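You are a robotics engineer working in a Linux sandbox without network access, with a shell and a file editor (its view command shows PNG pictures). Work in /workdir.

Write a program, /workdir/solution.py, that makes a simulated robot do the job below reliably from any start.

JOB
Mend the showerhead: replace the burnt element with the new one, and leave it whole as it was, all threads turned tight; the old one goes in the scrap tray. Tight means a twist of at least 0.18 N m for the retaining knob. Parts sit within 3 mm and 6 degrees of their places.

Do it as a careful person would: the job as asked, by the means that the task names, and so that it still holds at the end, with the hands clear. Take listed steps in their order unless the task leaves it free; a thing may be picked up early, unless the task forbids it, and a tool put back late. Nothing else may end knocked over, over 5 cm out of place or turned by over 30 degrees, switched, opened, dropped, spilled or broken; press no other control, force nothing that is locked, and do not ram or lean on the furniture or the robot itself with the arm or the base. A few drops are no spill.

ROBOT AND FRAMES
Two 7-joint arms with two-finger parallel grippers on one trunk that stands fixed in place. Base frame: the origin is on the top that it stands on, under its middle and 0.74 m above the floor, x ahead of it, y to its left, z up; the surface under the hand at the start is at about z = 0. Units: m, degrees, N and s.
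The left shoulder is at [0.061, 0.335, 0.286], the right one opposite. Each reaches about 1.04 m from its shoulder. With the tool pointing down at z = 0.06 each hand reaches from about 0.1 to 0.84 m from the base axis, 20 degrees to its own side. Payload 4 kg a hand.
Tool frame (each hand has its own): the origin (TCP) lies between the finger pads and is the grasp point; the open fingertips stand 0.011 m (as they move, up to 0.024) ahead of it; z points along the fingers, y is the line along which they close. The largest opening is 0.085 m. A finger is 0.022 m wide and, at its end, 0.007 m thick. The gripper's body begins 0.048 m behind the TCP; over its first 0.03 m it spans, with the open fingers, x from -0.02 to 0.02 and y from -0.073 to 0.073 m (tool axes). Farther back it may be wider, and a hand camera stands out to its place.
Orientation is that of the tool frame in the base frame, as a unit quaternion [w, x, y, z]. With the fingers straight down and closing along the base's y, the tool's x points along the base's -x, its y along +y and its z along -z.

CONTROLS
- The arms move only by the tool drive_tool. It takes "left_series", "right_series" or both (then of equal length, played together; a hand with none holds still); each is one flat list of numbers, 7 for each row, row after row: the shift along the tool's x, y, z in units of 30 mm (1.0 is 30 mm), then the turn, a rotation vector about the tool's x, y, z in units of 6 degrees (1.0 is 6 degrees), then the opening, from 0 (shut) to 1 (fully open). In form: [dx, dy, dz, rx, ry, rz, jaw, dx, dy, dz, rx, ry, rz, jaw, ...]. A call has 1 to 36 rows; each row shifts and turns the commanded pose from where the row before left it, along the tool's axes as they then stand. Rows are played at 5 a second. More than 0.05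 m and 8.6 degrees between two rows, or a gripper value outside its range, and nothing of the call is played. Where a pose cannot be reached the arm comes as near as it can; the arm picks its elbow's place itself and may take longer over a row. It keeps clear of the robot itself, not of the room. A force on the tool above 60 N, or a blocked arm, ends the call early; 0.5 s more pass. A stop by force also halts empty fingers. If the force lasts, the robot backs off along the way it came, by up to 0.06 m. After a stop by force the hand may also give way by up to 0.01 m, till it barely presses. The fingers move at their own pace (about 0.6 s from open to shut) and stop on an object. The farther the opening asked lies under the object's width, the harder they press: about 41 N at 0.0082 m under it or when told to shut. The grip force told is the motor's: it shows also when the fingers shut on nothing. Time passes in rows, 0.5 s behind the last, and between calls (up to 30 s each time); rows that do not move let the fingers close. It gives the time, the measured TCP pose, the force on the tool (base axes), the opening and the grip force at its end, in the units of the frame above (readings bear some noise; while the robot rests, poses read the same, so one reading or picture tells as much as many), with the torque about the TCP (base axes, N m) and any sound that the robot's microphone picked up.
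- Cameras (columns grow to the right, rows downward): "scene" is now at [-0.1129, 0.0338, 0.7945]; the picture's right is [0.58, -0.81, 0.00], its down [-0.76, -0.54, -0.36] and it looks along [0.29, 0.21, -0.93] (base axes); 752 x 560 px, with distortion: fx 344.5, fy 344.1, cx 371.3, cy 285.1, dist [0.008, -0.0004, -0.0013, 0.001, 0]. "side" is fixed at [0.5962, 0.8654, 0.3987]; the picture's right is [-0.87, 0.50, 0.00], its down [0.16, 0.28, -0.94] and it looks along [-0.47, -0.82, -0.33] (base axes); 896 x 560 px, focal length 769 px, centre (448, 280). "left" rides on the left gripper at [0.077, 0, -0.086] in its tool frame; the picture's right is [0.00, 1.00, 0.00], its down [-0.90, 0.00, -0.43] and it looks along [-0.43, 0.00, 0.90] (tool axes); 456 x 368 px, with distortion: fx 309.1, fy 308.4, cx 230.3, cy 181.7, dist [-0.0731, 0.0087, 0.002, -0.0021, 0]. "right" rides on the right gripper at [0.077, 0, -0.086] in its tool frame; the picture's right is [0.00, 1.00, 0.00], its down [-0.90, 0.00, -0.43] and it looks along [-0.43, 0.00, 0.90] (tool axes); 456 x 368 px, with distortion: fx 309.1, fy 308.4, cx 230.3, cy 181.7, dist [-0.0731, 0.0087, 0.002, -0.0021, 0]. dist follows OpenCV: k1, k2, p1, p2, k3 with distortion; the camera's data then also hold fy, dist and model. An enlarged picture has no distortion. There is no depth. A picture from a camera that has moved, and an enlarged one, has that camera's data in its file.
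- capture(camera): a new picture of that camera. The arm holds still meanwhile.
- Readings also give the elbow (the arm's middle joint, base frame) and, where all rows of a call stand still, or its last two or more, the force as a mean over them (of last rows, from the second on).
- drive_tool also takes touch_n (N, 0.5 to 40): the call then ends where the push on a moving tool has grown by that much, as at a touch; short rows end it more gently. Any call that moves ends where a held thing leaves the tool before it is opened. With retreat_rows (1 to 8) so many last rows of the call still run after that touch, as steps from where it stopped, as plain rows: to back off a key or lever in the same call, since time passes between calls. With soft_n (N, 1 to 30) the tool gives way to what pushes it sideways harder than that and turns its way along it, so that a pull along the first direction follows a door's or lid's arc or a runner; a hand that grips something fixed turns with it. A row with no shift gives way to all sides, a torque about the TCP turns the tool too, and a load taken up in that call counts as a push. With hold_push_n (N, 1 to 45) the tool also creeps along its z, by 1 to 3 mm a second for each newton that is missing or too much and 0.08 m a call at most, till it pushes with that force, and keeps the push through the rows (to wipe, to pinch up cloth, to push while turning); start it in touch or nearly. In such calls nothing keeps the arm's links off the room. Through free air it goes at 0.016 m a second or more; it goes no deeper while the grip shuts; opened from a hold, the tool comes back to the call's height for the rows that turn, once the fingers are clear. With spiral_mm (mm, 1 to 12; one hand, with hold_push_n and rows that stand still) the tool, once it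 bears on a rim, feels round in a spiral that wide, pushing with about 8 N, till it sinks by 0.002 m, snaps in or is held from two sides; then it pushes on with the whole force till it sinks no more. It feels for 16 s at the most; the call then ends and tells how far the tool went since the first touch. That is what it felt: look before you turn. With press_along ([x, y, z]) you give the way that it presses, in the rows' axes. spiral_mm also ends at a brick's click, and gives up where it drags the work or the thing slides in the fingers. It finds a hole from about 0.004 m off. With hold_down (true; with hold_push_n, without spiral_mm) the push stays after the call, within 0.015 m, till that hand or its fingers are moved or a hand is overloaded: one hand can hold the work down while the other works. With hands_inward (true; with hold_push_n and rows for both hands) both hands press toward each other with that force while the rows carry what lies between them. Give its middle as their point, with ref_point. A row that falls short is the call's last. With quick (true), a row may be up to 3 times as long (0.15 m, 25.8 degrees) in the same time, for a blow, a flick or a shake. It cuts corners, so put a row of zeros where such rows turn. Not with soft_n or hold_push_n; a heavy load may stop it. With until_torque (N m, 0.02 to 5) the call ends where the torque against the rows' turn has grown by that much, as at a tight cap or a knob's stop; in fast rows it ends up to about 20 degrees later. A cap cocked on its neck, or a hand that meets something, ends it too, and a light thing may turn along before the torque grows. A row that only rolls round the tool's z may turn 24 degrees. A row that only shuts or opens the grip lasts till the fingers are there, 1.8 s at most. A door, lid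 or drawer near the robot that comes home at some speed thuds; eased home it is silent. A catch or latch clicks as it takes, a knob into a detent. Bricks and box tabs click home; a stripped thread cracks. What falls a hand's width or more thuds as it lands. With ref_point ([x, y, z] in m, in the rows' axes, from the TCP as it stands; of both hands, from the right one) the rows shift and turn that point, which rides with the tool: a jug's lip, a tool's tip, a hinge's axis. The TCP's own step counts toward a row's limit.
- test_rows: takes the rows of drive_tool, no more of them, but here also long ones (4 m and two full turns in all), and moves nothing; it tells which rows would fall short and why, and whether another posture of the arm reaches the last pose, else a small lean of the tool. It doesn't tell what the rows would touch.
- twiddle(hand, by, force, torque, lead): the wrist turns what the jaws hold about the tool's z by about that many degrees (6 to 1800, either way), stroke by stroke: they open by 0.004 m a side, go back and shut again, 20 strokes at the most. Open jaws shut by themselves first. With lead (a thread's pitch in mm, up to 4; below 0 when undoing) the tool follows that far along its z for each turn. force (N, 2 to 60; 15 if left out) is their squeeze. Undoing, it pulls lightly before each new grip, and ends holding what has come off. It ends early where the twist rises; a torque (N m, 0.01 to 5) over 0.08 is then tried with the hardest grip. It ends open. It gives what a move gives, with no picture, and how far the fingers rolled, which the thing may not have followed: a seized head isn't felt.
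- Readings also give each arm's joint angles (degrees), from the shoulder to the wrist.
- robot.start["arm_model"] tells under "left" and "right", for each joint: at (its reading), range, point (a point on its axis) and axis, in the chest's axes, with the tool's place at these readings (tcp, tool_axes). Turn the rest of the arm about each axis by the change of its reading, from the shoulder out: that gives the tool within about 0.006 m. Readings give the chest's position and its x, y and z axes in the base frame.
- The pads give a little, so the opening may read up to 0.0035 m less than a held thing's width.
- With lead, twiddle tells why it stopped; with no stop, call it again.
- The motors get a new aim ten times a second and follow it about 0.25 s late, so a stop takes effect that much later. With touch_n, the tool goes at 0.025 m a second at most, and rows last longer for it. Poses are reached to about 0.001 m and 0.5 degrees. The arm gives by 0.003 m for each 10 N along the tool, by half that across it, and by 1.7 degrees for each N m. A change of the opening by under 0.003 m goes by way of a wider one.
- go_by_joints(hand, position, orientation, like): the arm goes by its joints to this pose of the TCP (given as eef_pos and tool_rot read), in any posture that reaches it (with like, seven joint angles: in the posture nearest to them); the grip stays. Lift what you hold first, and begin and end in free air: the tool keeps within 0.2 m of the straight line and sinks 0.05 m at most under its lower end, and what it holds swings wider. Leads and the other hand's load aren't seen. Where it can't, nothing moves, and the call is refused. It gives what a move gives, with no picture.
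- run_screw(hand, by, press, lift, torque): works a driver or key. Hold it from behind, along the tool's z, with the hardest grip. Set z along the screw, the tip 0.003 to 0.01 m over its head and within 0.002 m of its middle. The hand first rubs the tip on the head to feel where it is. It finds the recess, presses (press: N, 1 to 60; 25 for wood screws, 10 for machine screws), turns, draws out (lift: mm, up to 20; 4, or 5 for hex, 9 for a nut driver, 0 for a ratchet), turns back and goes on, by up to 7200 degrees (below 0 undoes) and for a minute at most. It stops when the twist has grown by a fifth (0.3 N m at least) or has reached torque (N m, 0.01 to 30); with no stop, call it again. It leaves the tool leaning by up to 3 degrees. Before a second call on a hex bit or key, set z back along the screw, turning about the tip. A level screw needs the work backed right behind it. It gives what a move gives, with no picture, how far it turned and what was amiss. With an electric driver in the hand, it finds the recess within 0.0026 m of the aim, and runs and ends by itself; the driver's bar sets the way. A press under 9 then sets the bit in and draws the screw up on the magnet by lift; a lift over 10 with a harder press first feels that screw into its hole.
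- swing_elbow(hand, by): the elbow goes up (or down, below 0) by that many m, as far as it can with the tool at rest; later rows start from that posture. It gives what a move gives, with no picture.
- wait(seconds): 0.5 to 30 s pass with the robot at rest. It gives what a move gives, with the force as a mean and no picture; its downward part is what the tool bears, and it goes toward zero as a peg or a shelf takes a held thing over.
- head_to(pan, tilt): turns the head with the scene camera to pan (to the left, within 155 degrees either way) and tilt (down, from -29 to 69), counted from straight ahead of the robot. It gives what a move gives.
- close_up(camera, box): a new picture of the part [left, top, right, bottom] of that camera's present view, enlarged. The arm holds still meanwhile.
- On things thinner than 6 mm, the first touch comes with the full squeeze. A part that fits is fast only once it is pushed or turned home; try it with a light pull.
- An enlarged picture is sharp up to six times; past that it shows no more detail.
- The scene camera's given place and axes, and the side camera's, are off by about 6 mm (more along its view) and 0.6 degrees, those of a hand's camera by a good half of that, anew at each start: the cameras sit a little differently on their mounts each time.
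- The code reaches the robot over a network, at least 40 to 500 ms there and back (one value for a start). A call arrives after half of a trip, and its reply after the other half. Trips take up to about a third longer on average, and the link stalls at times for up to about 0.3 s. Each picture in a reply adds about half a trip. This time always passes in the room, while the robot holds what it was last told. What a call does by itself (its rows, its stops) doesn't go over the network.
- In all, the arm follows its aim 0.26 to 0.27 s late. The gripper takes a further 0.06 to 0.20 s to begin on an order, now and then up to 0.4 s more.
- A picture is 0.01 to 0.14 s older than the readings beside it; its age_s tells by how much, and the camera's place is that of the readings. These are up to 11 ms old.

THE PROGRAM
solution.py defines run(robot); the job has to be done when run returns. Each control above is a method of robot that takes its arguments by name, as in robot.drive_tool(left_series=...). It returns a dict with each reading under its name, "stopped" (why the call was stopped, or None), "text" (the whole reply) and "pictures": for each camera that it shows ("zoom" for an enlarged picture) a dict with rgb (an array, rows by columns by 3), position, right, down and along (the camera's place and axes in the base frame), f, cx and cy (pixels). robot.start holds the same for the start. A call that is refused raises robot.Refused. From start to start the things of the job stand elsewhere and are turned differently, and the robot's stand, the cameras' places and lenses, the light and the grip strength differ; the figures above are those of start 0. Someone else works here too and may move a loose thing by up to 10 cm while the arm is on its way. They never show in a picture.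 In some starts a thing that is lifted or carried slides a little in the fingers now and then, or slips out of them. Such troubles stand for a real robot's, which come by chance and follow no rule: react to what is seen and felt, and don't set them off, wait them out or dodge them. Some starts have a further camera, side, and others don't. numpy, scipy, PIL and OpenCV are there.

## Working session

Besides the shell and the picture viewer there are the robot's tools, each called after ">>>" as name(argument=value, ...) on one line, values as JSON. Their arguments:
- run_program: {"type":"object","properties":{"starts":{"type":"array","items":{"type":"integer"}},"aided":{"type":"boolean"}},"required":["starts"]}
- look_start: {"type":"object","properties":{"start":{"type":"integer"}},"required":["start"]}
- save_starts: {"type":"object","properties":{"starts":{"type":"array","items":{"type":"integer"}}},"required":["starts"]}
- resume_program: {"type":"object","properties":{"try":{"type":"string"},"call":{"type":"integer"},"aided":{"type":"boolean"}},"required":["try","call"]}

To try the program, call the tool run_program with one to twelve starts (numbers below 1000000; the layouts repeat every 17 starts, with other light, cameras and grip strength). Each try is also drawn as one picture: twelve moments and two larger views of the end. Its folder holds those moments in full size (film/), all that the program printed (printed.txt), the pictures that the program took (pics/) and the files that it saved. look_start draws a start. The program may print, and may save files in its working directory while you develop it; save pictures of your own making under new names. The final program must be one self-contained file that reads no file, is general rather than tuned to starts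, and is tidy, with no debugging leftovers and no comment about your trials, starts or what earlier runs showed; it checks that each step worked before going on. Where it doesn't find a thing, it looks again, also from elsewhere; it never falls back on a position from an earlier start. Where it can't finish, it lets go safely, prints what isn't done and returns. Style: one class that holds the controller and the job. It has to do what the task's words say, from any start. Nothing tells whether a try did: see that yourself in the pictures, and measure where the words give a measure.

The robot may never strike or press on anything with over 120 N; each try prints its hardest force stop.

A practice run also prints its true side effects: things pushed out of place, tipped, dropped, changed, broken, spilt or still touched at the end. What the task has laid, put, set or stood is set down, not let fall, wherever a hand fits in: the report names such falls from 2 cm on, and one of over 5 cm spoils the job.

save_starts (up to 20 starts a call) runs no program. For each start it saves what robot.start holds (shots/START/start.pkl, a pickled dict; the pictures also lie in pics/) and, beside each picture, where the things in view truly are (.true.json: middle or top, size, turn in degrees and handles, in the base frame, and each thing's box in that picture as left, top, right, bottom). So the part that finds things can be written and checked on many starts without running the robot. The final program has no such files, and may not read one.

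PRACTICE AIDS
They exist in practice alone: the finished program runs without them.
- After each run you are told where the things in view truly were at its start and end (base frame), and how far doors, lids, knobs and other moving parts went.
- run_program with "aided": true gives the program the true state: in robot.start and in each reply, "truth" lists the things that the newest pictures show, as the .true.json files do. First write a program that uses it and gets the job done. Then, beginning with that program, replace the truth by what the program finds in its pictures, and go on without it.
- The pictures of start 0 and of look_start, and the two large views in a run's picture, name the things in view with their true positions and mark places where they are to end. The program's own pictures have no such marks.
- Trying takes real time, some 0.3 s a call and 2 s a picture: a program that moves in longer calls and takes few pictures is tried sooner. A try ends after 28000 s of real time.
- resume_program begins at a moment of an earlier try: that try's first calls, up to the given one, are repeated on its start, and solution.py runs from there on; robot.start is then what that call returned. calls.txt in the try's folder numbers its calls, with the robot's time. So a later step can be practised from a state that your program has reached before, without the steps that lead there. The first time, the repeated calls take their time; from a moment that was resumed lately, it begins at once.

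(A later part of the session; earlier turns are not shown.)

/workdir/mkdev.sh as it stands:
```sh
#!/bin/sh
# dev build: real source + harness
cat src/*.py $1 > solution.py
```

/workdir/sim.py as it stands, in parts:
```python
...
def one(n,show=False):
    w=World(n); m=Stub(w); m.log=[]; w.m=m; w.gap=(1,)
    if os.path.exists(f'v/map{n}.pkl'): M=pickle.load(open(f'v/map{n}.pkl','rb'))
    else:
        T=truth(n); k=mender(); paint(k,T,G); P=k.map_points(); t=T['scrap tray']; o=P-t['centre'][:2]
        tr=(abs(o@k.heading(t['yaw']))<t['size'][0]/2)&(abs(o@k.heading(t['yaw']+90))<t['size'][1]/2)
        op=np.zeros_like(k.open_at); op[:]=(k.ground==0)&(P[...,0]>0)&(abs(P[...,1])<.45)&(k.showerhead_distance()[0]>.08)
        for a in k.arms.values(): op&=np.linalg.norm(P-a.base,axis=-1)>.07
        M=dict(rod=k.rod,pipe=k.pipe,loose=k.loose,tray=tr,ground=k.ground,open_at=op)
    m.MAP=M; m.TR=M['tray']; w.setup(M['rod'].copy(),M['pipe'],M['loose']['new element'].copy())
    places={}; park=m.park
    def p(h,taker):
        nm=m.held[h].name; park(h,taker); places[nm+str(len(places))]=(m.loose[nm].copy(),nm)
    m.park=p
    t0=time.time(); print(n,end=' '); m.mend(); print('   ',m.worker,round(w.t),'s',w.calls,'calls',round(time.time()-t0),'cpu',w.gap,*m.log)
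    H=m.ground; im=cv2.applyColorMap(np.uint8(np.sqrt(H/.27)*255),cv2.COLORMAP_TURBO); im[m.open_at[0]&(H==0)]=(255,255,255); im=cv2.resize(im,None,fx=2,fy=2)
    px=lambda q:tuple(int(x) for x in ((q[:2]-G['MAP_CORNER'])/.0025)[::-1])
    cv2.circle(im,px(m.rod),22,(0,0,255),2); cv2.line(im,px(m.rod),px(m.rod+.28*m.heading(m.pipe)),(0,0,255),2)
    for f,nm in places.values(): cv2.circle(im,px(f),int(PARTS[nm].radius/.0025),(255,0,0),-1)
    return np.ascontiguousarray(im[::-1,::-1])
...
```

View /workdir/v/m1.png

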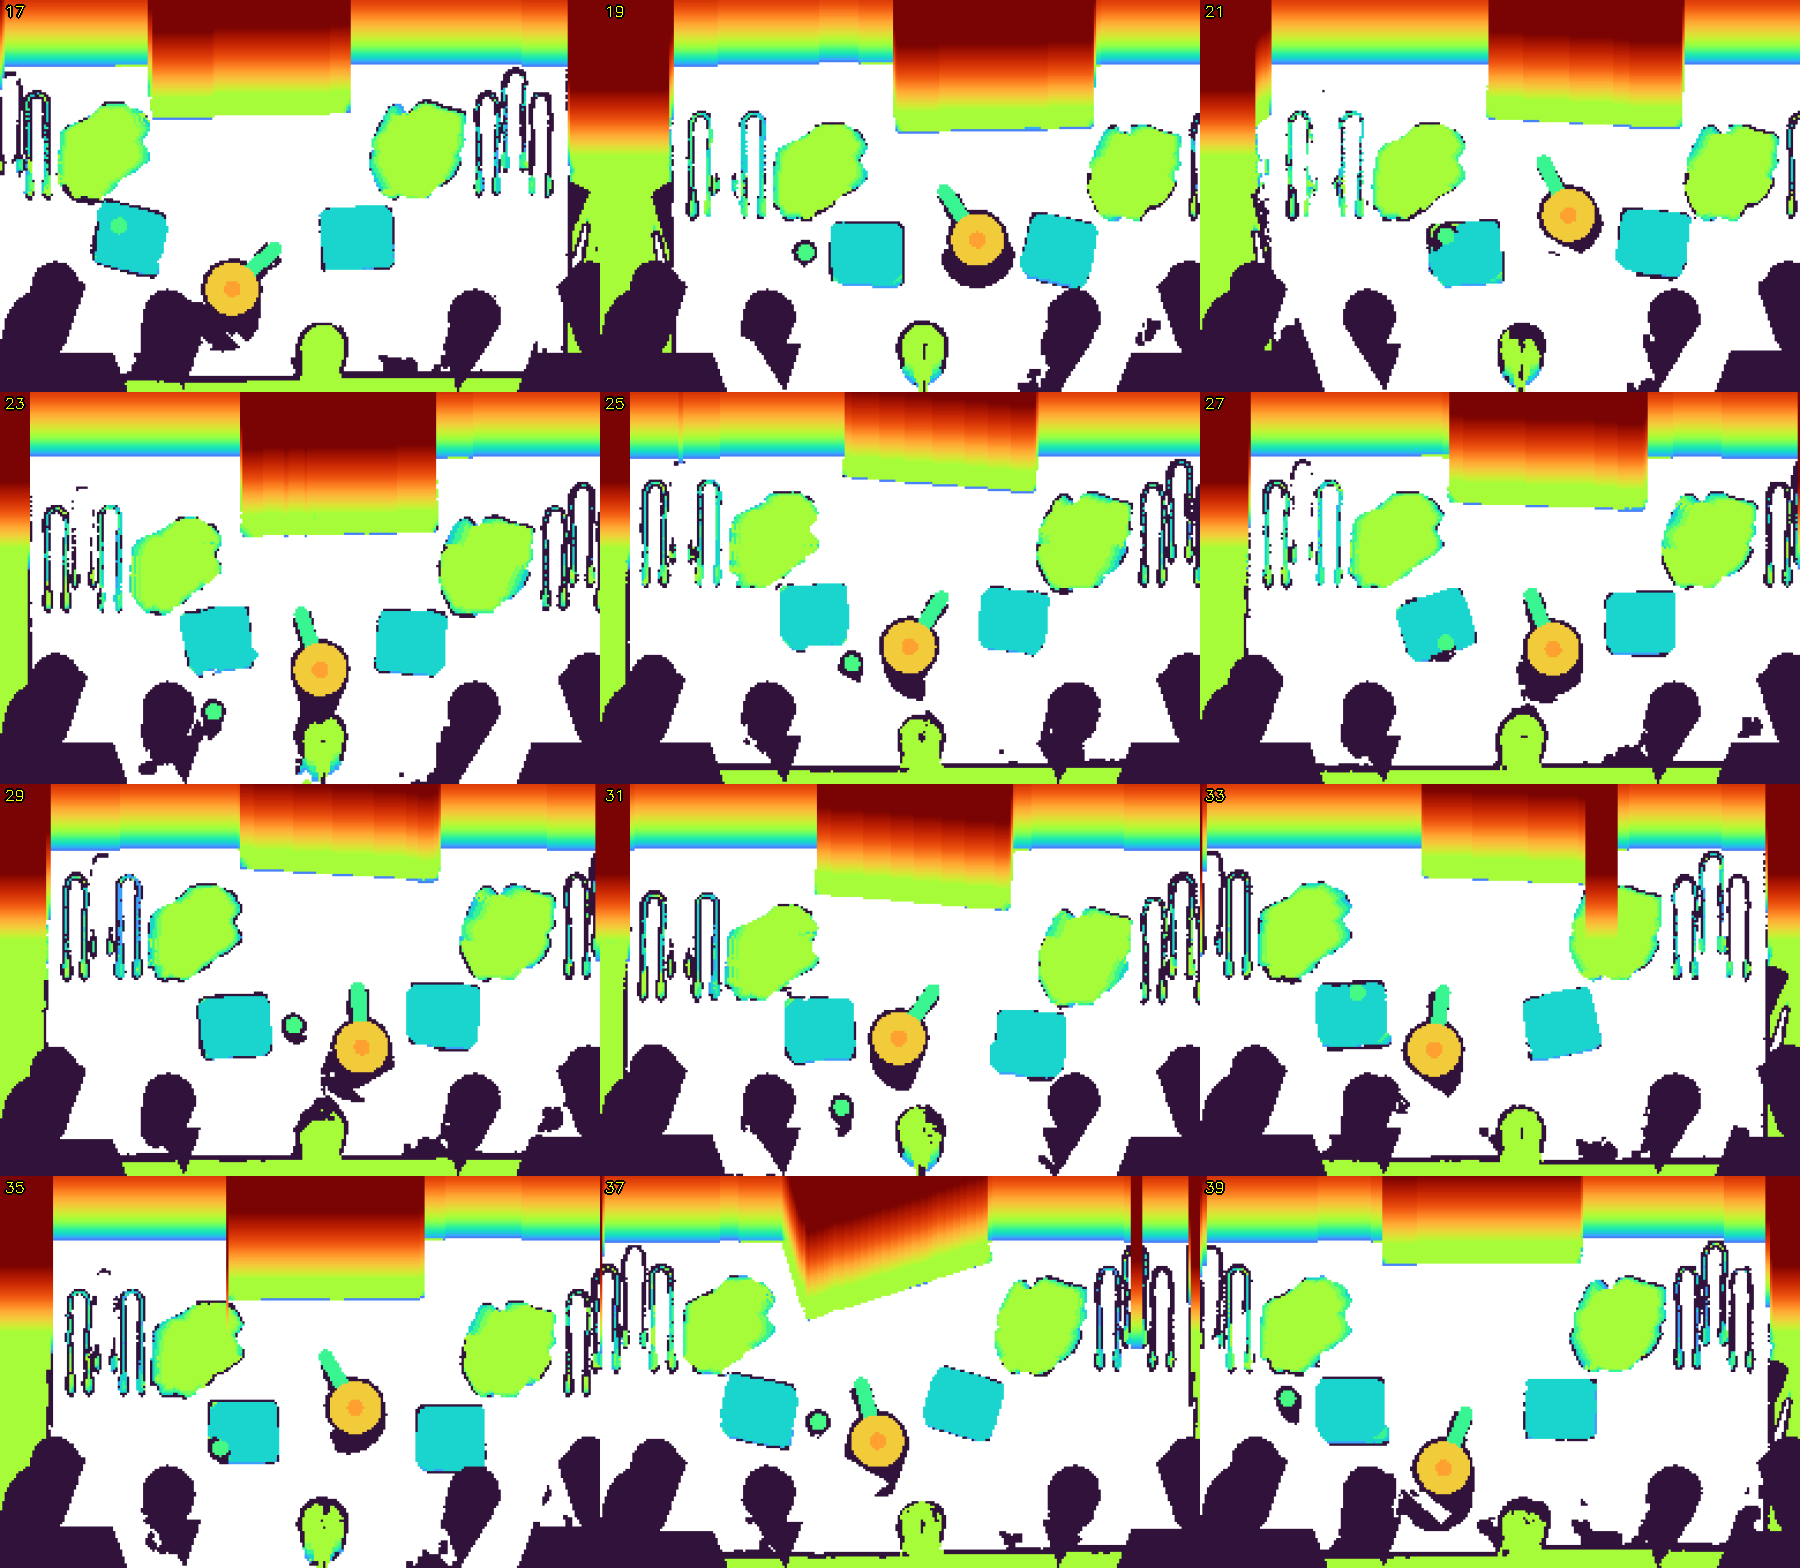

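```bash
cd /workdir && sed -i 's/w=World(n); m=Stub(w)/w=World(n%17); m=Stub(w)/' sim.py && (python sim.py $(seq 17 2 40) > /tmp/s0.txt 2>&1 & python sim.py $(seq 18 2 40) > /tmp/s1.txt 2>&1; wait); cat /tmp/s0.txt /tmp/s1.txt
```

```text
17 The showerhead is mended.
    right 643 s 351 calls 16 cpu (0.0025, 'right', 213) 34jjj calr3 196jjj 16 16 18 48jjj call4 66jj 21 20 20 179jjj
19 The showerhead is mended.
    right 533 s 273 calls 13 cpu (0.0313, 'right', 266) 35jjj calr4 161jjj 16 16 18 44jjj 24 21 20 19 153jjj
21 The showerhead is mended.
    right 552 s 277 calls 13 cpu (0.0164, 'right', 521) 35jjj calr4 163jjj 16 15 21j 54jjj 23 24j 19 19 158jjj
23 The showerhead is mended.
    left 563 s 285 calls 22 cpu (0.0192, 'left', 246) 33jjj call4 168jjjj 16 16 18 48jjj 42 22 19 20 153jjj
25 The showerhead is mended.
    right 543 s 277 calls 18 cpu (0.0273, 'right', 514) 35jjj calr4 160jjj 16 16 17 51jjjj 30j 21 19 19 152jjj
27 The showerhead is mended.
    right 527 s 272 calls 18 cpu (0.0374, 'right', 263) 34jjj calr4 160jjj 16 16 17 44jjj 23 20 19 20 151jjj
29 The showerhead is mended.
    left 534 s 271 calls 20 cpu (0.0306, 'left', 270) 35jjj call4 165jjjj 16 16 18 43jjj 22 22 19 20 149jjj
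31 The showerhead is mended.
    right 552 s 277 calls 21 cpu (0.0155, 'right', 311) 35jjj calr4 161jjj 16 17 22j 51jjj 23 26j 21 19 154jjj
33 The showerhead is mended.
    right 544 s 283 calls 20 cpu (0.0054, 'right', 46) 34jjj calr4 161jjj 17 16 17 44jjj 38 21 18 20 151jjj
35 The showerhead is mended.
    right 531 s 272 calls 15 cpu (0.0231, 'right', 300) 34jjj calr4 161jjj 16 16 18 44jjj 24 21 19 19 152jjj
37 The showerhead is mended.
    right 525 s 269 calls 18 cpu (0.0325, 'right', 265) 34jjj calr4 159jjj 17 16 18 42jjj 22 21 20 20 148jjj
39 The showerhead is mended.
    right 592 s 313 calls 18 cpu (0.0028, 'right', 46) 34jjj calr4 169jjj 16 17 18 46jjj call4 66jj 21 20 20 158jjj
18 The showerhead is mended.
    right 531 s 272 calls 12 cpu (0.0239, 'right', 300) 34jjj calr4 161jjj 16 16 18 44jjj 24 21 20 19 152jjj
20 The showerhead is mended.
    right 524 s 269 calls 14 cpu (0.0323, 'right', 263) 34jjj calr4 159jjj 17 16 18 41jjj 22 21 20 20 148jjj
22 The showerhead is mended.
    right 586 s 309 calls 14 cpu (0.0022, 'right', 185) 34jjj calr3 169jjj 16 17 18 44jjj call4 65jj 20 20 20 155jjj
24 The showerhead is mended.
    right 538 s 274 calls 14 cpu (0.0376, 'right', 267) 34jjj calr4 161jjj 16 16 18 48jjjj 23 21 20 19 155jjj
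26 The showerhead is mended.
    right 537 s 273 calls 15 cpu (0.0187, 'right', 349) 35jjj calr4 162jjj 17 17 18 45jjj 22 21 20 20 152jjj
28 The showerhead is mended.
    left 540 s 275 calls 19 cpu (0.0265, 'left', 289) 34jjj call4 169jjjj 16 16 17 44jjj 23 21 18 20 154jjj
30 The showerhead is mended.
    right 540 s 283 calls 24 cpu (0.0089, 'right', 295) 34jjj calr4 159jjj 17 16 17 42jjj 38 21 19 20 150jjj
32 The showerhead is mended.
    right 526 s 269 calls 21 cpu (0.0103, 'right', 296) 34jjj calr4 160jjj 17 16 18 42jjj 23 22 18 20 148jjj
34 The showerhead is mended.
    right 643 s 353 calls 25 cpu (0.0017, 'right', 215) 34jjj calr4 199jjj 16 16 18 47jjj call4 66jj 20 20 20 179jjj
36 The showerhead is mended.
    right 533 s 273 calls 16 cpu (0.0303, 'right', 266) 35jjj calr4 161jjj 16 16 18 45jjj 24 21 20 19 152jjj
38 The showerhead is mended.
    left 538 s 275 calls 13 cpu (0.0271, 'left', 518) 35jjj call4 168jjjj 16 16 17 45jjj 23 21 19 19 154jjj
40 The showerhead is mended.
    left 557 s 285 calls 23 cpu (0.0127, 'left', 306) 33jjj call4 168jjjj 16 16 17 45jjj 43 20 19 20 153jjj
```

```bash
cd /workdir && ./mkdev.sh d1.py && python -c "import ast;ast.parse(open('solution.py').read())"
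```

```text
(no output)
```

>>> run_program(starts=[41,42,43,44,45,46,47,48,49,50,51,56], aided=true)

```text
start 41: the program ran to its end; ended at 707 s after 292 calls; force stops 0; side effects: none; picture: runs/019_start41/film.png
truly, at the start (base frame, m): shower body middle [0.232, -0.089, 0.064], turned -133.0 degrees; spray rose middle [0.208, -0.115, 0.091], turned -133.0 degrees; new element middle [0.203, 0.141, 0.026], turned 161.0 degrees; retaining knob middle [0.208, -0.115, 0.125], turned -133.0 degrees; shower scrap top [0.226, -0.293, 0.004], turned -84.0 degrees; small yellow t-shirt middle [0.374, -0.453, 0.021]; leaflet middle [0.603, -0.088, 0.133], turned -88.0 degrees; green lead middle [0.412, -0.604, 0.002]; green plug middle [0.298, -0.585, 0.006], turned -77.0 degrees; blue plug middle [0.348, -0.643, 0.006], turned -75.0 degrees; green plug middle [0.298, -0.623, 0.006], turned -79.0 degrees; blue lead middle [0.462, -0.662, 0.002]; blue plug middle [0.348, -0.681, 0.006], turned 86.0 degrees; small orange t-shirt middle [0.379, 0.23, 0.023]; scrap tray middle [0.226, -0.293, 0.011], turned -84.0 degrees; white plug middle [0.298, -0.7, 0.006], turned 89.0 degrees
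truly, at the end (base frame, m): shower body middle [0.231, -0.088, 0.064], turned -135.0 degrees; spray rose middle [0.206, -0.113, 0.091], turned -134.0 degrees; new element middle [0.205, -0.113, 0.052], turned 142.0 degrees; retaining knob middle [0.205, -0.113, 0.125], turned -152.0 degrees; burnt element middle [0.252, -0.3, 0.026], turned -128.0 degrees; shower scrap top [0.226, -0.292, 0.004], turned -84.0 degrees; green plug middle [0.298, -0.585, 0.006], turned -77.0 degrees; small yellow t-shirt middle [0.374, -0.453, 0.021]; green plug middle [0.298, -0.623, 0.006], turned -79.0 degrees; blue plug middle [0.348, -0.643, 0.006], turned -75.0 degrees; green lead middle [0.412, -0.604, 0.002]; yellow plug middle [0.298, 0.461, 0.006], turned 69.0 degrees; black plug middle [0.348, 0.441, 0.006], turned -70.0 degrees; yellow lead middle [0.412, 0.48, 0.002]; blue plug middle [0.348, -0.681, 0.006], turned 86.0 degrees; white plug middle [0.298, -0.7, 0.006], turned 89.0 degrees
END 11 of 11

start 42: the program ran to its end; ended at 610 s after 285 calls; force stops 0; side effects: none; picture: runs/019_start42/film.png
truly, at the start (base frame, m): shower body middle [0.226, 0.009, 0.064], turned 147.0 degrees; spray rose middle [0.196, 0.029, 0.091], turned 147.0 degrees; new element middle [0.158, 0.154, 0.022], turned 157.0 degrees; retaining knob middle [0.196, 0.029, 0.125], turned 147.0 degrees; shower scrap top [0.255, -0.2, 0.004], turned -97.0 degrees; leaflet middle [0.643, -0.044, 0.133], turned -95.0 degrees; small yellow t-shirt middle [0.424, -0.353, 0.021]; small orange t-shirt middle [0.429, 0.33, 0.023]; scrap tray middle [0.255, -0.2, 0.011], turned -97.0 degrees; spares tray middle [0.267, 0.231, 0.011], turned -88.0 degrees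; green lead middle [0.462, -0.504, 0.002]; green plug middle [0.348, -0.485, 0.006], turned -77.0 degrees; red plug middle [0.348, 0.445, 0.006], turned 55.0 degrees; red lead middle [0.463, 0.464, 0.002]; blue plug middle [0.398, -0.543, 0.006], turned -75.0 degrees; green plug middle [0.348, -0.523, 0.006], turned -79.0 degrees
truly, at the end (base frame, m): shower body middle [0.226, 0.01, 0.064], turned 148.0 degrees; spray rose middle [0.195, 0.029, 0.091], turned 148.0 degrees; new element middle [0.195, 0.029, 0.052], turned 148.0 degrees; retaining knob middle [0.195, 0.029, 0.125], turned 132.0 degrees; burnt element middle [0.26, -0.19, 0.026], turned 40.0 degrees; shower scrap top [0.255, -0.2, 0.004], turned -97.0 degrees; yellow plug middle [0.348, 0.561, 0.006], turned 69.0 degrees; green plug middle [0.348, -0.523, 0.006], turned -79.0 degrees; yellow plug middle [0.348, 0.599, 0.006], turned -80.0 degrees; white plug middle [0.348, -0.6, 0.006], turned 89.0 degrees; blue plug middle [0.398, -0.543, 0.006], turned -75.0 degrees; black plug middle [0.398, 0.541, 0.006], turned -70.0 degrees; blue plug middle [0.398, -0.581, 0.006], turned 86.0 degrees; green plug middle [0.348, -0.485, 0.006], turned -77.0 degrees; red plug middle [0.348, 0.483, 0.006], turned -84.0 degrees; black plug middle [0.398, 0.503, 0.006], turned -75.0 degrees
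END 11 of 11

start 43: the program ran to its end; ended at 778 s after 312 calls; force stops 0; side effects: none; picture: runs/019_start43/film.png
truly, at the start (base frame, m): shower body middle [0.098, 0.127, 0.064], turned 179.0 degrees; spray rose middle [0.062, 0.128, 0.091], turned 179.0 degrees; new element middle [0.26, 0.016, 0.022], turned -167.0 degrees; retaining knob middle [0.062, 0.128, 0.125], turned 179.0 degrees; shower scrap top [0.177, -0.184, 0.004], turned -77.0 degrees; black lead middle [0.462, 0.572, 0.002]; red lead middle [0.413, 0.514, 0.002]; yellow lead middle [0.412, 0.63, 0.002]; black plug middle [0.348, 0.591, 0.006], turned -70.0 degrees; leaflet middle [0.593, -0.008, 0.133], turned -91.0 degrees; small orange t-shirt middle [0.379, 0.38, 0.023]; scrap tray middle [0.177, -0.184, 0.011], turned -77.0 degrees; spares tray middle [0.193, 0.299, 0.011], turned -94.0 degrees
truly, at the end (base frame, m): shower body middle [0.096, 0.13, 0.064], turned 179.0 degrees; spray rose middle [0.06, 0.13, 0.091], turned 178.0 degrees; new element middle [0.06, 0.131, 0.052], turned -167.0 degrees; retaining knob middle [0.06, 0.131, 0.125], turned 161.0 degrees; burnt element middle [0.179, -0.161, 0.026], turned 153.0 degrees; shower scrap top [0.177, -0.184, 0.004], turned -77.0 degrees; blue plug middle [0.348, -0.531, 0.006], turned 86.0 degrees; black plug middle [0.348, 0.591, 0.006], turned -70.0 degrees; white plug middle [0.298, -0.55, 0.006], turned 89.0 degrees; blue plug middle [0.348, -0.493, 0.006], turned -75.0 degrees; green plug middle [0.298, -0.473, 0.006], turned -79.0 degrees; red lead middle [0.413, 0.514, 0.002]; yellow lead middle [0.412, 0.63, 0.002]; green plug middle [0.298, -0.435, 0.006], turned -77.0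 degrees; green lead middle [0.412, -0.454, 0.002]; blue lead middle [0.462, -0.512, 0.002]
END 11 of 11

start 44: the program ran to its end; ended at 605 s after 285 calls; force stops 0; side effects: none; picture: runs/019_start44/film.png
truly, at the start (base frame, m): shower body middle [0.22, -0.053, 0.064], turned -158.0 degrees; spray rose middle [0.187, -0.067, 0.091], turned -158.0 degrees; new element middle [0.208, 0.161, 0.026], turned -27.0 degrees; retaining knob middle [0.187, -0.067, 0.125], turned -158.0 degrees; shower scrap top [0.25, -0.256, 0.004], turned -89.0 degrees; small yellow t-shirt middle [0.424, -0.403, 0.021]; leaflet middle [0.596, -0.058, 0.133], turned -92.0 degrees; scrap tray middle [0.25, -0.256, 0.011], turned -89.0 degrees; green plug middle [0.348, -0.535, 0.006], turned -77.0 degrees; green lead middle [0.462, -0.554, 0.002]; green plug middle [0.348, -0.573, 0.006], turned -79.0 degrees; blue plug middle [0.398, -0.593, 0.006], turned -75.0 degrees; small orange t-shirt middle [0.429, 0.28, 0.023]; blue lead middle [0.512, -0.612, 0.002]; blue plug middle [0.398, -0.631, 0.006], turned 86.0 degrees; white plug middle [0.348, -0.65, 0.006], turned 89.0 degrees
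truly, at the end (base frame, m): shower body middle [0.216, -0.053, 0.064], turned -158.0 degrees; spray rose middle [0.182, -0.067, 0.091], turned -158.0 degrees; new element middle [0.182, -0.067, 0.052], turned -33.0 degrees; retaining knob middle [0.182, -0.067, 0.125], turned -166.0 degrees; shower scrap top [0.25, -0.256, 0.004], turned -89.0 degrees; yellow plug middle [0.348, 0.549, 0.006], turned -80.0 degrees; green plug middle [0.348, -0.573, 0.006], turned -79.0 degrees; green plug middle [0.348, -0.535, 0.006], turned -77.0 degrees; yellow plug middle [0.348, 0.511, 0.006], turned 69.0 degrees; blue plug middle [0.398, -0.593, 0.006], turned -75.0 degrees; black plug middle [0.398, 0.491, 0.006], turned -70.0 degrees; white plug middle [0.348, -0.65, 0.006], turned 89.0 degrees; blue plug middle [0.398, -0.631, 0.006], turned 86.0 degrees; black plug middle [0.398, 0.453, 0.006], turned -75.0 degrees; red plug middle [0.348, 0.433, 0.006], turned -84.0 degrees; green lead middle [0.462, -0.554, 0.002]
END 11 of 11

start 45: the program ran to its end; ended at 631 s after 292 calls; force stops 0; side effects: none; picture: runs/019_start45/film.png
truly, at the start (base frame, m): shower body middle [0.226, -0.109, 0.064], turned -162.0 degrees; spray rose middle [0.192, -0.121, 0.091], turned -162.0 degrees; new element middle [0.159, 0.086, 0.026], turned -135.0 degrees; retaining knob middle [0.192, -0.121, 0.125], turned -162.0 degrees; shower scrap top [0.207, -0.305, 0.004], turned -97.0 degrees; small yellow t-shirt middle [0.374, -0.453, 0.021]; leaflet middle [0.539, -0.156, 0.133], turned -87.0 degrees; green plug middle [0.298, -0.585, 0.006], turned -77.0 degrees; green lead middle [0.412, -0.604, 0.002]; green plug middle [0.298, -0.623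, 0.006], turned -79.0 degrees; blue plug middle [0.348, -0.643, 0.006], turned -75.0 degrees; blue plug middle [0.348, -0.681, 0.006], turned 86.0 degrees; blue lead middle [0.462, -0.662, 0.002]; white plug middle [0.298, -0.7, 0.006], turned 89.0 degrees; scrap tray middle [0.207, -0.305, 0.011], turned -97.0 degrees; small orange t-shirt middle [0.379, 0.23, 0.023]
truly, at the end (base frame, m): shower body middle [0.226, -0.108, 0.064], turned -164.0 degrees; heating chamber middle [0.192, -0.118, 0.056], turned -164.0 degrees; strainer disc middle [0.192, -0.117, 0.09], turned -164.0 degrees; spray rose middle [0.192, -0.118, 0.091], turned -162.0 degrees; new element middle [0.192, -0.118, 0.052], turned -144.0 degrees; retaining knob middle [0.192, -0.118, 0.125], turned -178.0 degrees; burnt element middle [0.2, -0.301, 0.026], turned -94.0 degrees; shower scrap top [0.207, -0.305, 0.004], turned -97.0 degrees; green plug middle [0.298, -0.585, 0.006], turned -77.0 degrees; small yellow t-shirt middle [0.374, -0.453, 0.021]; green plug middle [0.298, -0.623, 0.006], turned -79.0 degrees; blue plug middle [0.348, -0.643, 0.006], turned -75.0 degrees; green lead middle [0.412, -0.604, 0.002]; blue plug middle [0.348, -0.681, 0.006], turned 86.0 degrees; white plug middle [0.298, -0.7, 0.006], turned 89.0 degrees; blue lead middle [0.462, -0.662, 0.002]
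END 11 of 11

start 46: the program ran to its end; ended at 653 s after 285 calls; force stops 0; side effects: none; picture: runs/019_start46/film.png
truly, at the start (base frame, m): shower body middle [0.212, -0.084, 0.064], turned -176.0 degrees; spray rose middle [0.176, -0.087, 0.091], turned -176.0 degrees; new element middle [0.222, 0.055, 0.022], turned 6.0 degrees; retaining knob middle [0.176, -0.087, 0.125], turned -176.0 degrees; shower scrap top [0.249, -0.264, 0.004], turned -93.0 degrees; small yellow t-shirt middle [0.424, -0.403, 0.021]; green plug middle [0.348, -0.535, 0.006], turned -77.0 degrees; green plug middle [0.348, -0.573, 0.006], turned -79.0 degrees; blue plug middle [0.398, -0.593, 0.006], turned -75.0 degrees; green lead middle [0.462, -0.554, 0.002]; leaflet middle [0.649, -0.048, 0.133], turned -94.0 degrees; blue plug middle [0.398, -0.631, 0.006], turned 86.0 degrees; white plug middle [0.348, -0.65, 0.006], turned 89.0 degrees; blue lead middle [0.512, -0.612, 0.002]; scrap tray middle [0.249, -0.264, 0.011], turned -93.0 degrees
truly, at the end (base frame, m): shower body middle [0.207, -0.089, 0.064], turned -179.0 degrees; strainer disc middle [0.171, -0.09, 0.09], turned -179.0 degrees; spray rose middle [0.171, -0.089, 0.091], turned -179.0 degrees; new element middle [0.171, -0.09, 0.052], turned -8.0 degrees; retaining knob middle [0.171, -0.09, 0.125], turned 163.0 degrees; burnt element middle [0.251, -0.26, 0.026], turned -177.0 degrees; shower scrap top [0.249, -0.265, 0.004], turned -93.0 degrees; green plug middle [0.348, -0.573, 0.006], turned -79.0 degrees; green plug middle [0.348, -0.535, 0.006], turned -77.0 degrees; blue plug middle [0.398, -0.593, 0.006], turned -75.0 degrees; white plug middle [0.348, -0.65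, 0.006], turned 89.0 degrees; blue plug middle [0.398, -0.631, 0.006], turned 86.0 degrees; green lead middle [0.462, -0.554, 0.002]; small yellow t-shirt middle [0.424, -0.403, 0.021]; blue lead middle [0.512, -0.612, 0.002]; red lead middle [0.463, 0.414, 0.002]
END 11 of 11

start 47: the program ran to its end; ended at 746 s after 300 calls; force stops 0; side effects: none; picture: runs/019_start47/film.png
truly, at the start (base frame, m): shower body middle [0.219, 0.152, 0.064], turned 168.0 degrees; spray rose middle [0.183, 0.16, 0.091], turned 168.0 degrees; new element middle [0.171, 0.287, 0.026], turned -170.0 degrees; retaining knob middle [0.183, 0.16, 0.125], turned 168.0 degrees; shower scrap top [0.204, -0.115, 0.004], turned -86.0 degrees; red lead middle [0.413, 0.564, 0.002]; black plug middle [0.348, 0.603, 0.006], turned -75.0 degrees; small orange t-shirt middle [0.379, 0.43, 0.023]; black lead middle [0.462, 0.622, 0.002]; leaflet middle [0.603, 0.036, 0.133], turned -88.0 degrees; black plug middle [0.348, 0.641, 0.006], turned -70.0 degrees; red plug middle [0.298, 0.545, 0.006], turned 55.0 degrees; red plug middle [0.298, 0.583, 0.006], turned -84.0 degrees; yellow lead middle [0.412, 0.68, 0.002]; yellow plug middle [0.298, 0.661, 0.006], turned 69.0 degrees; yellow plug middle [0.298, 0.699, 0.006], turned -80.0 degrees
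truly, at the end (base frame, m): shower body middle [0.219, 0.153, 0.064], turned 167.0 degrees; spray rose middle [0.184, 0.161, 0.091], turned 167.0 degrees; new element middle [0.184, 0.161, 0.052], turned -140.0 degrees; retaining knob middle [0.184, 0.161, 0.125], turned 131.0 degrees; burnt element middle [0.199, -0.13, 0.026], turned 156.0 degrees; shower scrap top [0.204, -0.115, 0.004], turned -86.0 degrees; black plug middle [0.348, 0.603, 0.006], turned -75.0 degrees; red plug middle [0.298, 0.545, 0.006], turned 55.0 degrees; red plug middle [0.298, 0.583, 0.006], turned -84.0 degrees; white plug middle [0.298, -0.5, 0.006], turned 89.0 degrees; blue plug middle [0.348, -0.481, 0.006], turned 86.0 degrees; black plug middle [0.348, 0.641, 0.006], turned -70.0 degrees; red lead middle [0.413, 0.564, 0.002]; small orange t-shirt middle [0.379, 0.43, 0.023]; yellow plug middle [0.298, 0.661, 0.006], turned 69.0 degrees; blue plug middle [0.348, -0.443, 0.006], turned -75.0 degrees
END 11 of 11

start 48: the program ran to its end; ended at 678 s after 292 calls; force stops 0; side effects: none; picture: runs/019_start48/film.png
truly, at the start (base frame, m): shower body middle [0.219, 0.027, 0.064], turned 145.0 degrees; spray rose middle [0.19, 0.048, 0.091], turned 145.0 degrees; new element middle [0.036, 0.171, 0.022], turned -125.0 degrees; retaining knob middle [0.19, 0.048, 0.125], turned 145.0 degrees; shower scrap top [0.192, -0.237, 0.004], turned -92.0 degrees; small orange t-shirt middle [0.379, 0.33, 0.023]; leaflet middle [0.585, 0.012, 0.133], turned -95.0 degrees; red lead middle [0.413, 0.464, 0.002]; red plug middle [0.298, 0.445, 0.006], turned 55.0 degrees; spares tray middle [0.215, 0.217, 0.011], turned -89.0 degrees; black lead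 middle [0.462, 0.522, 0.002]; small yellow t-shirt middle [0.374, -0.353, 0.021]; black plug middle [0.348, 0.503, 0.006], turned -75.0 degrees; red plug middle [0.298, 0.483, 0.006], turned -84.0 degrees; black plug middle [0.348, 0.541, 0.006], turned -70.0 degrees; scrap tray middle [0.192, -0.237, 0.011], turned -92.0 degrees
truly, at the end (base frame, m): shower body middle [0.216, 0.031, 0.064], turned 147.0 degrees; spray rose middle [0.186, 0.05, 0.091], turned 145.0 degrees; new element middle [0.186, 0.051, 0.052], turned -117.0 degrees; retaining knob middle [0.186, 0.051, 0.125], turned 124.0 degrees; burnt element middle [0.187, -0.231, 0.026], turned 136.0 degrees; shower scrap top [0.192, -0.237, 0.004], turned -92.0 degrees; blue plug middle [0.348, -0.543, 0.006], turned -75.0 degrees; blue plug middle [0.348, -0.581, 0.006], turned 86.0 degrees; black plug middle [0.348, 0.541, 0.006], turned -70.0 degrees; yellow plug middle [0.298, 0.561, 0.006], turned 69.0 degrees; green plug middle [0.298, -0.523, 0.006], turned -79.0 degrees; white plug middle [0.298, -0.6, 0.006], turned 89.0 degrees; black plug middle [0.348, 0.503, 0.006], turned -75.0 degrees; yellow plug middle [0.298, 0.599, 0.006], turned -80.0 degrees; green plug middle [0.298, -0.485, 0.006], turned -77.0 degrees; red plug middle [0.298, 0.483, 0.006], turned -84.0 degrees
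END 11 of 11

start 49: the program ran to its end; ended at 404 s after 185 calls; force stops 0; side effects: shower element is still touched; picture: runs/019_start49/film.png
truly, at the start (base frame, m): shower body middle [0.174, 0.104, 0.064], turned -163.0 degrees; spray rose middle [0.14, 0.093, 0.091], turned -163.0 degrees; new element middle [0.139, 0.234, 0.022], turned 94.0 degrees; retaining knob middle [0.14, 0.093, 0.125], turned -163.0 degrees; shower scrap top [0.246, -0.134, 0.004], turned -86.0 degrees; black plug middle [0.398, 0.603, 0.006], turned -75.0 degrees; red lead middle [0.463, 0.564, 0.002]; black plug middle [0.398, 0.641, 0.006], turned -70.0 degrees; black lead middle [0.512, 0.622, 0.002]; yellow lead middle [0.462, 0.68, 0.002]; red plug middle [0.348, 0.583, 0.006], turned -84.0 degrees; yellow plug middle [0.348, 0.661, 0.006], turned 69.0 degrees; red plug middle [0.348, 0.545, 0.006], turned 55.0 degrees; yellow plug middle [0.348, 0.699, 0.006], turned -80.0 degrees; small orange t-shirt middle [0.429, 0.43, 0.023]; leaflet middle [0.614, 0.096, 0.133], turned -90.0 degrees
truly, at the end (base frame, m): shower body middle [0.173, 0.106, 0.064], turned -161.0 degrees; heating chamber middle [0.447, 0.091, 0.026], turned 168.0 degrees; strainer disc middle [0.431, -0.08, 0.008], turned 139.0 degrees; spray rose middle [0.36, 0.024, 0.025], turned 170.0 degrees; new element middle [0.142, 0.232, 0.153], turned 94.0 degrees; retaining knob middle [0.26, 0.011, 0.009], turned -178.0 degrees; burnt element middle [0.239, -0.12, 0.026], turned 155.0 degrees; shower scrap top [0.246, -0.134, 0.004], turned -86.0 degrees; spares tray middle [0.262, 0.317, 0.011], turned -76.0 degrees; red plug middle [0.348, 0.545, 0.006],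 turned 55.0 degrees; red plug middle [0.348, 0.583, 0.006], turned -84.0 degrees; black plug middle [0.398, 0.603, 0.006], turned -75.0 degrees; yellow plug middle [0.348, 0.661, 0.006], turned 69.0 degrees; small orange t-shirt middle [0.429, 0.43, 0.023]; red lead middle [0.463, 0.564, 0.002]; yellow plug middle [0.348, 0.699, 0.006], turned -80.0 degrees
175 Trouble: the right arm was stopped: out of reach.
176 Trouble: the right arm was stopped: out of reach.
177 Trouble: the right arm was stopped: out of reach.
178 Trouble: the right arm was stopped: out of reach.
179 Trouble: the right arm was stopped: out of reach.
180 Trouble: the right arm was stopped: out of reach.
181 Trouble: the right arm was stopped: out of reach.
182 Trouble: the right arm was stopped: out of reach.
183 Trouble: the right arm was stopped: out of reach.
184 Trouble: the right arm was stopped: out of reach.
185 Trouble: the right arm was stopped: out of reach.
END 6 of 11

start 50: the program ran to its end; ended at 644 s after 302 calls; force stops 0; side effects: none; picture: runs/019_start50/film.png
truly, at the start (base frame, m): shower body middle [0.203, 0.185, 0.064], turned 172.0 degrees; spray rose middle [0.168, 0.19, 0.091], turned 172.0 degrees; new element middle [0.293, 0.352, 0.026], turned -31.0 degrees; retaining knob middle [0.168, 0.19, 0.125], turned 172.0 degrees; shower scrap top [0.234, -0.086, 0.004], turned -78.0 degrees; small orange t-shirt middle [0.429, 0.48, 0.023]; red plug middle [0.348, 0.595, 0.006], turned 55.0 degrees; red plug middle [0.348, 0.633, 0.006], turned -84.0 degrees; leaflet middle [0.632, 0.001, 0.133], turned -93.0 degrees; black plug middle [0.398, 0.653, 0.006], turned -75.0 degrees; red lead middle [0.463, 0.614, 0.002]; black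 plug middle [0.398, 0.691, 0.006], turned -70.0 degrees; spares tray middle [0.251, 0.367, 0.011], turned -87.0 degrees; scrap tray middle [0.234, -0.086, 0.011], turned -78.0 degrees; yellow plug middle [0.348, 0.711, 0.006], turned 69.0 degrees; small yellow t-shirt middle [0.424, -0.203, 0.021]
truly, at the end (base frame, m): shower body middle [0.201, 0.189, 0.064], turned 173.0 degrees; spray rose middle [0.166, 0.193, 0.091], turned 173.0 degrees; new element middle [0.165, 0.193, 0.052], turned -23.0 degrees; retaining knob middle [0.165, 0.193, 0.125], turned 138.0 degrees; burnt element middle [0.23, -0.07, 0.026], turned 160.0 degrees; shower scrap top [0.234, -0.086, 0.004], turned -78.0 degrees; red plug middle [0.348, 0.595, 0.006], turned 55.0 degrees; small orange t-shirt middle [0.429, 0.48, 0.023]; red plug middle [0.348, 0.633, 0.006], turned -84.0 degrees; black plug middle [0.398, 0.653, 0.006], turned -75.0 degrees; white plug middle [0.348, -0.45, 0.006], turned 89.0 degrees; blue plug middle [0.398, -0.431, 0.006], turned 86.0 degrees; black plug middle [0.398, 0.691, 0.006], turned -70.0 degrees; red lead middle [0.463, 0.614, 0.002]; yellow plug middle [0.348, 0.711, 0.006], turned 69.0 degrees; blue plug middle [0.398, -0.393, 0.006], turned -75.0 degrees
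END 11 of 11

start 51: the program ran to its end; ended at 780 s after 374 calls; force stops 0; side effects: none; picture: runs/019_start51/film.png
truly, at the start (base frame, m): shower body middle [0.152, 0.166, 0.064], turned 133.0 degrees; spray rose middle [0.127, 0.192, 0.091], turned 133.0 degrees; new element middle [0.263, 0.438, 0.026], turned -4.0 degrees; retaining knob middle [0.127, 0.192, 0.125], turned 133.0 degrees; shower scrap top [0.237, -0.074, 0.004], turned -88.0 degrees; leaflet middle [0.598, 0.156, 0.133], turned -89.0 degrees; scrap tray middle [0.237, -0.074, 0.011], turned -88.0 degrees; small orange t-shirt middle [0.429, 0.48, 0.023]; small yellow t-shirt middle [0.424, -0.203, 0.021]; red plug middle [0.348, 0.595, 0.006], turned 55.0 degrees; red lead middle [0.463, 0.614, 0.002]; black plug middle [0.398, 0.653, 0.006], turned -75.0 degrees; red plug middle [0.348, 0.633, 0.006], turned -84.0 degrees; black plug middle [0.398, 0.691, 0.006], turned -70.0 degrees; black lead middle [0.512, 0.672, 0.002]; spares tray middle [0.245, 0.416, 0.011], turned -103.0 degrees
truly, at the end (base frame, m): shower body middle [0.146, 0.17, 0.064], turned 138.0 degrees; spray rose middle [0.119, 0.194, 0.091], turned 134.0 degrees; new element middle [0.119, 0.194, 0.052], turned -96.0 degrees; retaining knob middle [0.119, 0.194, 0.125], turned 125.0 degrees; burnt element middle [0.24, -0.07, 0.026], turned 167.0 degrees; shower scrap top [0.237, -0.074, 0.004], turned -88.0 degrees; red plug middle [0.348, 0.595, 0.006], turned 55.0 degrees; small orange t-shirt middle [0.429, 0.48, 0.023]; red plug middle [0.348, 0.633, 0.006], turned -84.0 degrees; black plug middle [0.398, 0.653, 0.006], turned -75.0 degrees; white plug middle [0.348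, -0.45, 0.006], turned 89.0 degrees; blue plug middle [0.398, -0.431, 0.006], turned 86.0 degrees; black plug middle [0.398, 0.691, 0.006], turned -70.0 degrees; red lead middle [0.463, 0.614, 0.002]; yellow plug middle [0.348, 0.711, 0.006], turned 69.0 degrees; spares tray middle [0.245, 0.416, 0.011], turned -103.0 degrees
END 11 of 11

start 56: the program ran to its end; ended at 819 s after 391 calls; force stops 0; side effects: none; picture: runs/019_start56/film.png
truly, at the start (base frame, m): shower body middle [0.15, 0.158, 0.064], turned 157.0 degrees; spray rose middle [0.117, 0.172, 0.091], turned 157.0 degrees; new element middle [0.266, 0.512, 0.022], turned -116.0 degrees; retaining knob middle [0.117, 0.172, 0.125], turned 157.0 degrees; shower scrap top [0.245, -0.078, 0.004], turned -91.0 degrees; small orange t-shirt middle [0.429, 0.48, 0.023]; scrap tray middle [0.245, -0.078, 0.011], turned -91.0 degrees; red plug middle [0.348, 0.595, 0.006], turned 55.0 degrees; red lead middle [0.463, 0.614, 0.002]; small yellow t-shirt middle [0.424, -0.203, 0.021]; red plug middle [0.348, 0.633, 0.006], turned -84.0 degrees; black plug middle [0.398, 0.653, 0.006], turned -75.0 degrees; leaflet middle [0.655, 0.089, 0.133], turned -90.0 degrees; spares tray middle [0.25, 0.37, 0.011], turned -90.0 degrees; black plug middle [0.398, 0.691, 0.006], turned -70.0 degrees; black lead middle [0.512, 0.672, 0.002]
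truly, at the end (base frame, m): shower body middle [0.137, 0.152, 0.064], turned 164.0 degrees; heating chamber middle [0.103, 0.162, 0.056], turned 162.0 degrees; strainer disc middle [0.103, 0.162, 0.09], turned 159.0 degrees; spray rose middle [0.103, 0.162, 0.091], turned 165.0 degrees; new element middle [0.103, 0.162, 0.052], turned -136.0 degrees; retaining knob middle [0.103, 0.162, 0.125], turned 149.0 degrees; burnt element middle [0.24, -0.07, 0.026], turned 134.0 degrees; shower scrap top [0.245, -0.078, 0.004], turned -91.0 degrees; red plug middle [0.348, 0.595, 0.006], turned 55.0 degrees; small orange t-shirt middle [0.429, 0.48, 0.023]; red plug middle [0.348, 0.633, 0.006], turned -84.0 degrees; black plug middle [0.398, 0.653, 0.006], turned -75.0 degrees; white plug middle [0.348, -0.45, 0.006], turned 89.0 degrees; blue plug middle [0.398, -0.431, 0.006], turned 86.0 degrees; black plug middle [0.398, 0.691, 0.006], turned -70.0 degrees; red lead middle [0.463, 0.614, 0.002]
105 Trouble: the right arm was stopped: stopped in row 1 (right hand): the held thing left the tool; the commanded pose is now the measured one.
165 Trouble: the right arm was stopped: stopped in row 12 (right hand): the held thing left the tool; the commanded pose is now the measured one.
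END 11 of 11
```

```bash
cd /workdir; for n in 41 42 43 44 45 46 47 48 50 51 56; do echo == $n; awk '/STEP 10/{f=1} f' runs/019_start$n/log.txt | grep -E "held|lower|onthread|twist|True|TROUBLE|onrod|HEARD" | cut -c1-130; done
```

```text
== 41
250  550.5  held knob [ 0.9 -0.2 26. ] -0.0 err [ 1.  -0.   1.3]
252  555.2  lower [ 205.2 -113.5  149.5] [178.8  -0. ] 0.5 [0.0, 0.2, 0.7]
256  560.9  onthread True 149.9
274  669.8  turn 311 101 116.1 True [-1.5, -0.8, 0.8] [-0.03, -0.06, -0.14] 0.0312
278  679.2  twist 100.8 0.38
289  697.4  onrod knob 0.78 72 [0.5 0.3 1.8] err [1.7 0.4 1.8]
== 42
243  469.3  held knob [ 1.   0.8 25.2] -0.0 err [1.1 0.7 1.7]
245  472.4  lower [194.5  27.5 148.7] [288.5  -0. ] 1.2 [0.5, -0.5, 0.3]
249  476.9  onthread True 149.8
267  577.7  turn 372 160 116.1 True [0.4, -1.1, 0.7] [0.1, -0.11, -0.17] 0.0315
271  585.4  twist 162.5 0.27
282  602.9  onrod knob 0.75 72 [0.5 0.  0.3] err [ 0.5 -0.4  0.3]
== 43
244  566.5  held knob [-1.5 -0.4 29.3] -0.0 err [-1.4 -0.9 -1.7]
246  571.5  lower [ 61.1 130.7 152.8] [227.7  -0. ] 1.5 [0.3, 0.0, 0.6]
251  579.0  onthread False 152.4
254  584.3  lower [ 60.  129.5 152.8] [227.7  -0. ] -1.5 [0.2, -0.2, 0.5]
258  590.3  onthread True 151.2
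276  697.9  turn 348 133 116.1 True [-0.2, 1.4, 0.5] [-0.05, 0.0, -0.14] 0.032
280  707.2  twist 137.7 0.0
282  715.3  turn 348 347 116.0 True [-0.3, 0.0, 0.1] [0.01, -0.03, -0.25] 0.0321
285  721.5  twist 317.0 0.09
287  727.1  turn 348 346 116.0 True [0.1, -0.3, 0.3] [0.01, -0.02, -0.3] 0.0318
290  732.5  twist 316.1 0.15
293  737.9  twist 286.1 0.08
295  743.3  turn 348 348 116.0 True [0.7, -0.2, -0.3] [-0.05, 0.02, -0.23] 0.0317
298  748.7  twist 317.6 0.24
309  767.3  onrod knob 0.79 72 [ 0.1  0.2 -0.2] err [-0.6 -0.2 -0.2]
== 44
243  465.6  held knob [ 2.3 -0.1 24.9] 0.0 err [0.3 1.7 1.6]
245  468.8  lower [181.5 -69.3 148.4] [248.6   0. ] 1.2 [1.7, 1.5, -0.7]
249  473.3  onthread True 149.5
267  574.8  turn 369 150 116.1 True [-0.4, -0.8, 0.4] [-0.02, -0.02, -0.16] 0.0314
271  582.3  twist 158.6 0.35
282  598.0  onrod knob 0.81 72 [ 0.4  0.1 -0.1] err [ 0.7  0.7 -0.1]
== 45
250  490.4  held knob [ 2.4  1.6 26.4] -0.0 err [-1.5  1.1 -0.2]
252  493.7  lower [ 193.9 -117.5  149.9] [53.8 -0. ] 0.2 [-0.5, 1.4, 1.4]
256  498.3  onthread True 150.0
274  600.5  turn 222 9 116.1 True [0.8, -0.9, 0.6] [0.25, -0.03, -0.19] 0.0312
278  608.2  twist 11.8 0.29
289  623.2  onrod knob 0.74 72 [ 0.1 -0.7  0.9] err [-1.4  0.8  0.9]
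== 46
245  507.7  held knob [ 1.4  1.6 26.4] -0.0 err [-1.3  0.   0.6]
247  511.6  lower [170.5 -88.2 149.9] [126.9  -0. ] 0.3 [0.0, -0.5, 0.7]
251  516.7  onthread True 150.0
269  623.5  turn 247 38 116.1 True [1.1, 0.4, 0.1] [-0.17, 0.02, -0.16] 0.0309
272  628.2  twist 7.8 0.41
282  644.1  onrod knob 0.7 73 [ 0.5 -0.8  1.4] err [-0.9  0.2  1.4]
== 47
258  584.4  held knob [-0.5  0.3 29.2] 0.0 err [-0.9 -1.  -1.3]
260  589.4  lower [183.8 161.5 152.7] [211.7   0. ] 1.8 [-0.2, 1.0, 0.1]
264  595.3  onthread True 151.4
282  708.8  turn 344 115 116.0 True [-0.9, -0.7, 1.1] [-0.04, -0.07, -0.19] 0.0318
286  717.9  twist 133.7 0.29
297  735.6  onrod knob 0.72 72 [0.  0.3 0.3] err [-0.1  0.6  0.3]
== 48
250  528.9  held knob [-0.3  0.  27. ] -0.0 err [-0.   0.3  0.1]
252  533.0  lower [186.2  49.8 150.5] [195.8  -0. ] -0.0 [0.3, 1.4, 0.6]
256  538.3  onthread True 150.4
274  643.0  turn 316 102 116.1 True [0.0, -0.5, -0.5] [0.05, 0.01, -0.21] 0.0323
278  651.0  twist 105.8 0.39
289  669.1  onrod knob 0.82 72 [0.  0.5 0.7] err [ 0.2 -0.2  0.7]
== 50
258  497.4  held knob [-0.6 -0.2 26.1] -0.0 err [-0.1 -0.2 -0.7]
260  501.0  lower [165.9 192.5 149.6] [214.5  -0. ] -0.5 [0.5, 0.9, 0.9]
264  505.6  onthread True 149.0
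284  612.3  turn 287 100 116.1 True [0.9, -1.0, 1.0] [-0.05, -0.06, -0.18] 0.0312
288  619.6  twist 100.5 0.33
299  635.5  onrod knob 0.77 72 [-0.4  0.5  0.8] err [0.2 1.  0.8]
== 51
311  597.5  held knob [ 1.1 -0.2 27.9] -0.0 err [0.  0.3 0.9]
313  600.7  lower [118.  193.6 151.4] [179.7  -0. ] 0.5 [-0.5, -0.8, 0.0]
317  605.4  onthread True 151.9
357  749.8  turn 192 114 116.1 True [1.0, 0.2, 0.2] [0.11, -0.04, -0.15] 0.0315
360  754.2  twist 84.5 0.31
371  771.2  onrod knob 0.79 69 [-0.2 -0.1 -0.9] err [-0.2 -0.3 -0.9]
== 56
342  661.2  held knob [ 1.8  0.4 27.9] -0.0 err [-0.3 -0.6 -1.8]
344  665.2  lower [100.5 160.8 151.4] [219.3  -0. ] -1.7 [1.2, -0.2, 1.4]
348  670.2  onthread True 149.6
374  788.8  turn 255 141 116.1 True [-1.3, -0.2, 0.2] [-0.06, -0.08, -0.15] 0.0322
377  793.5  twist 111.0 0.41
388  809.9  onrod knob 0.78 72 [ 0.2  0.3 -0.2] err [-0.  -0.  -0.2]
```

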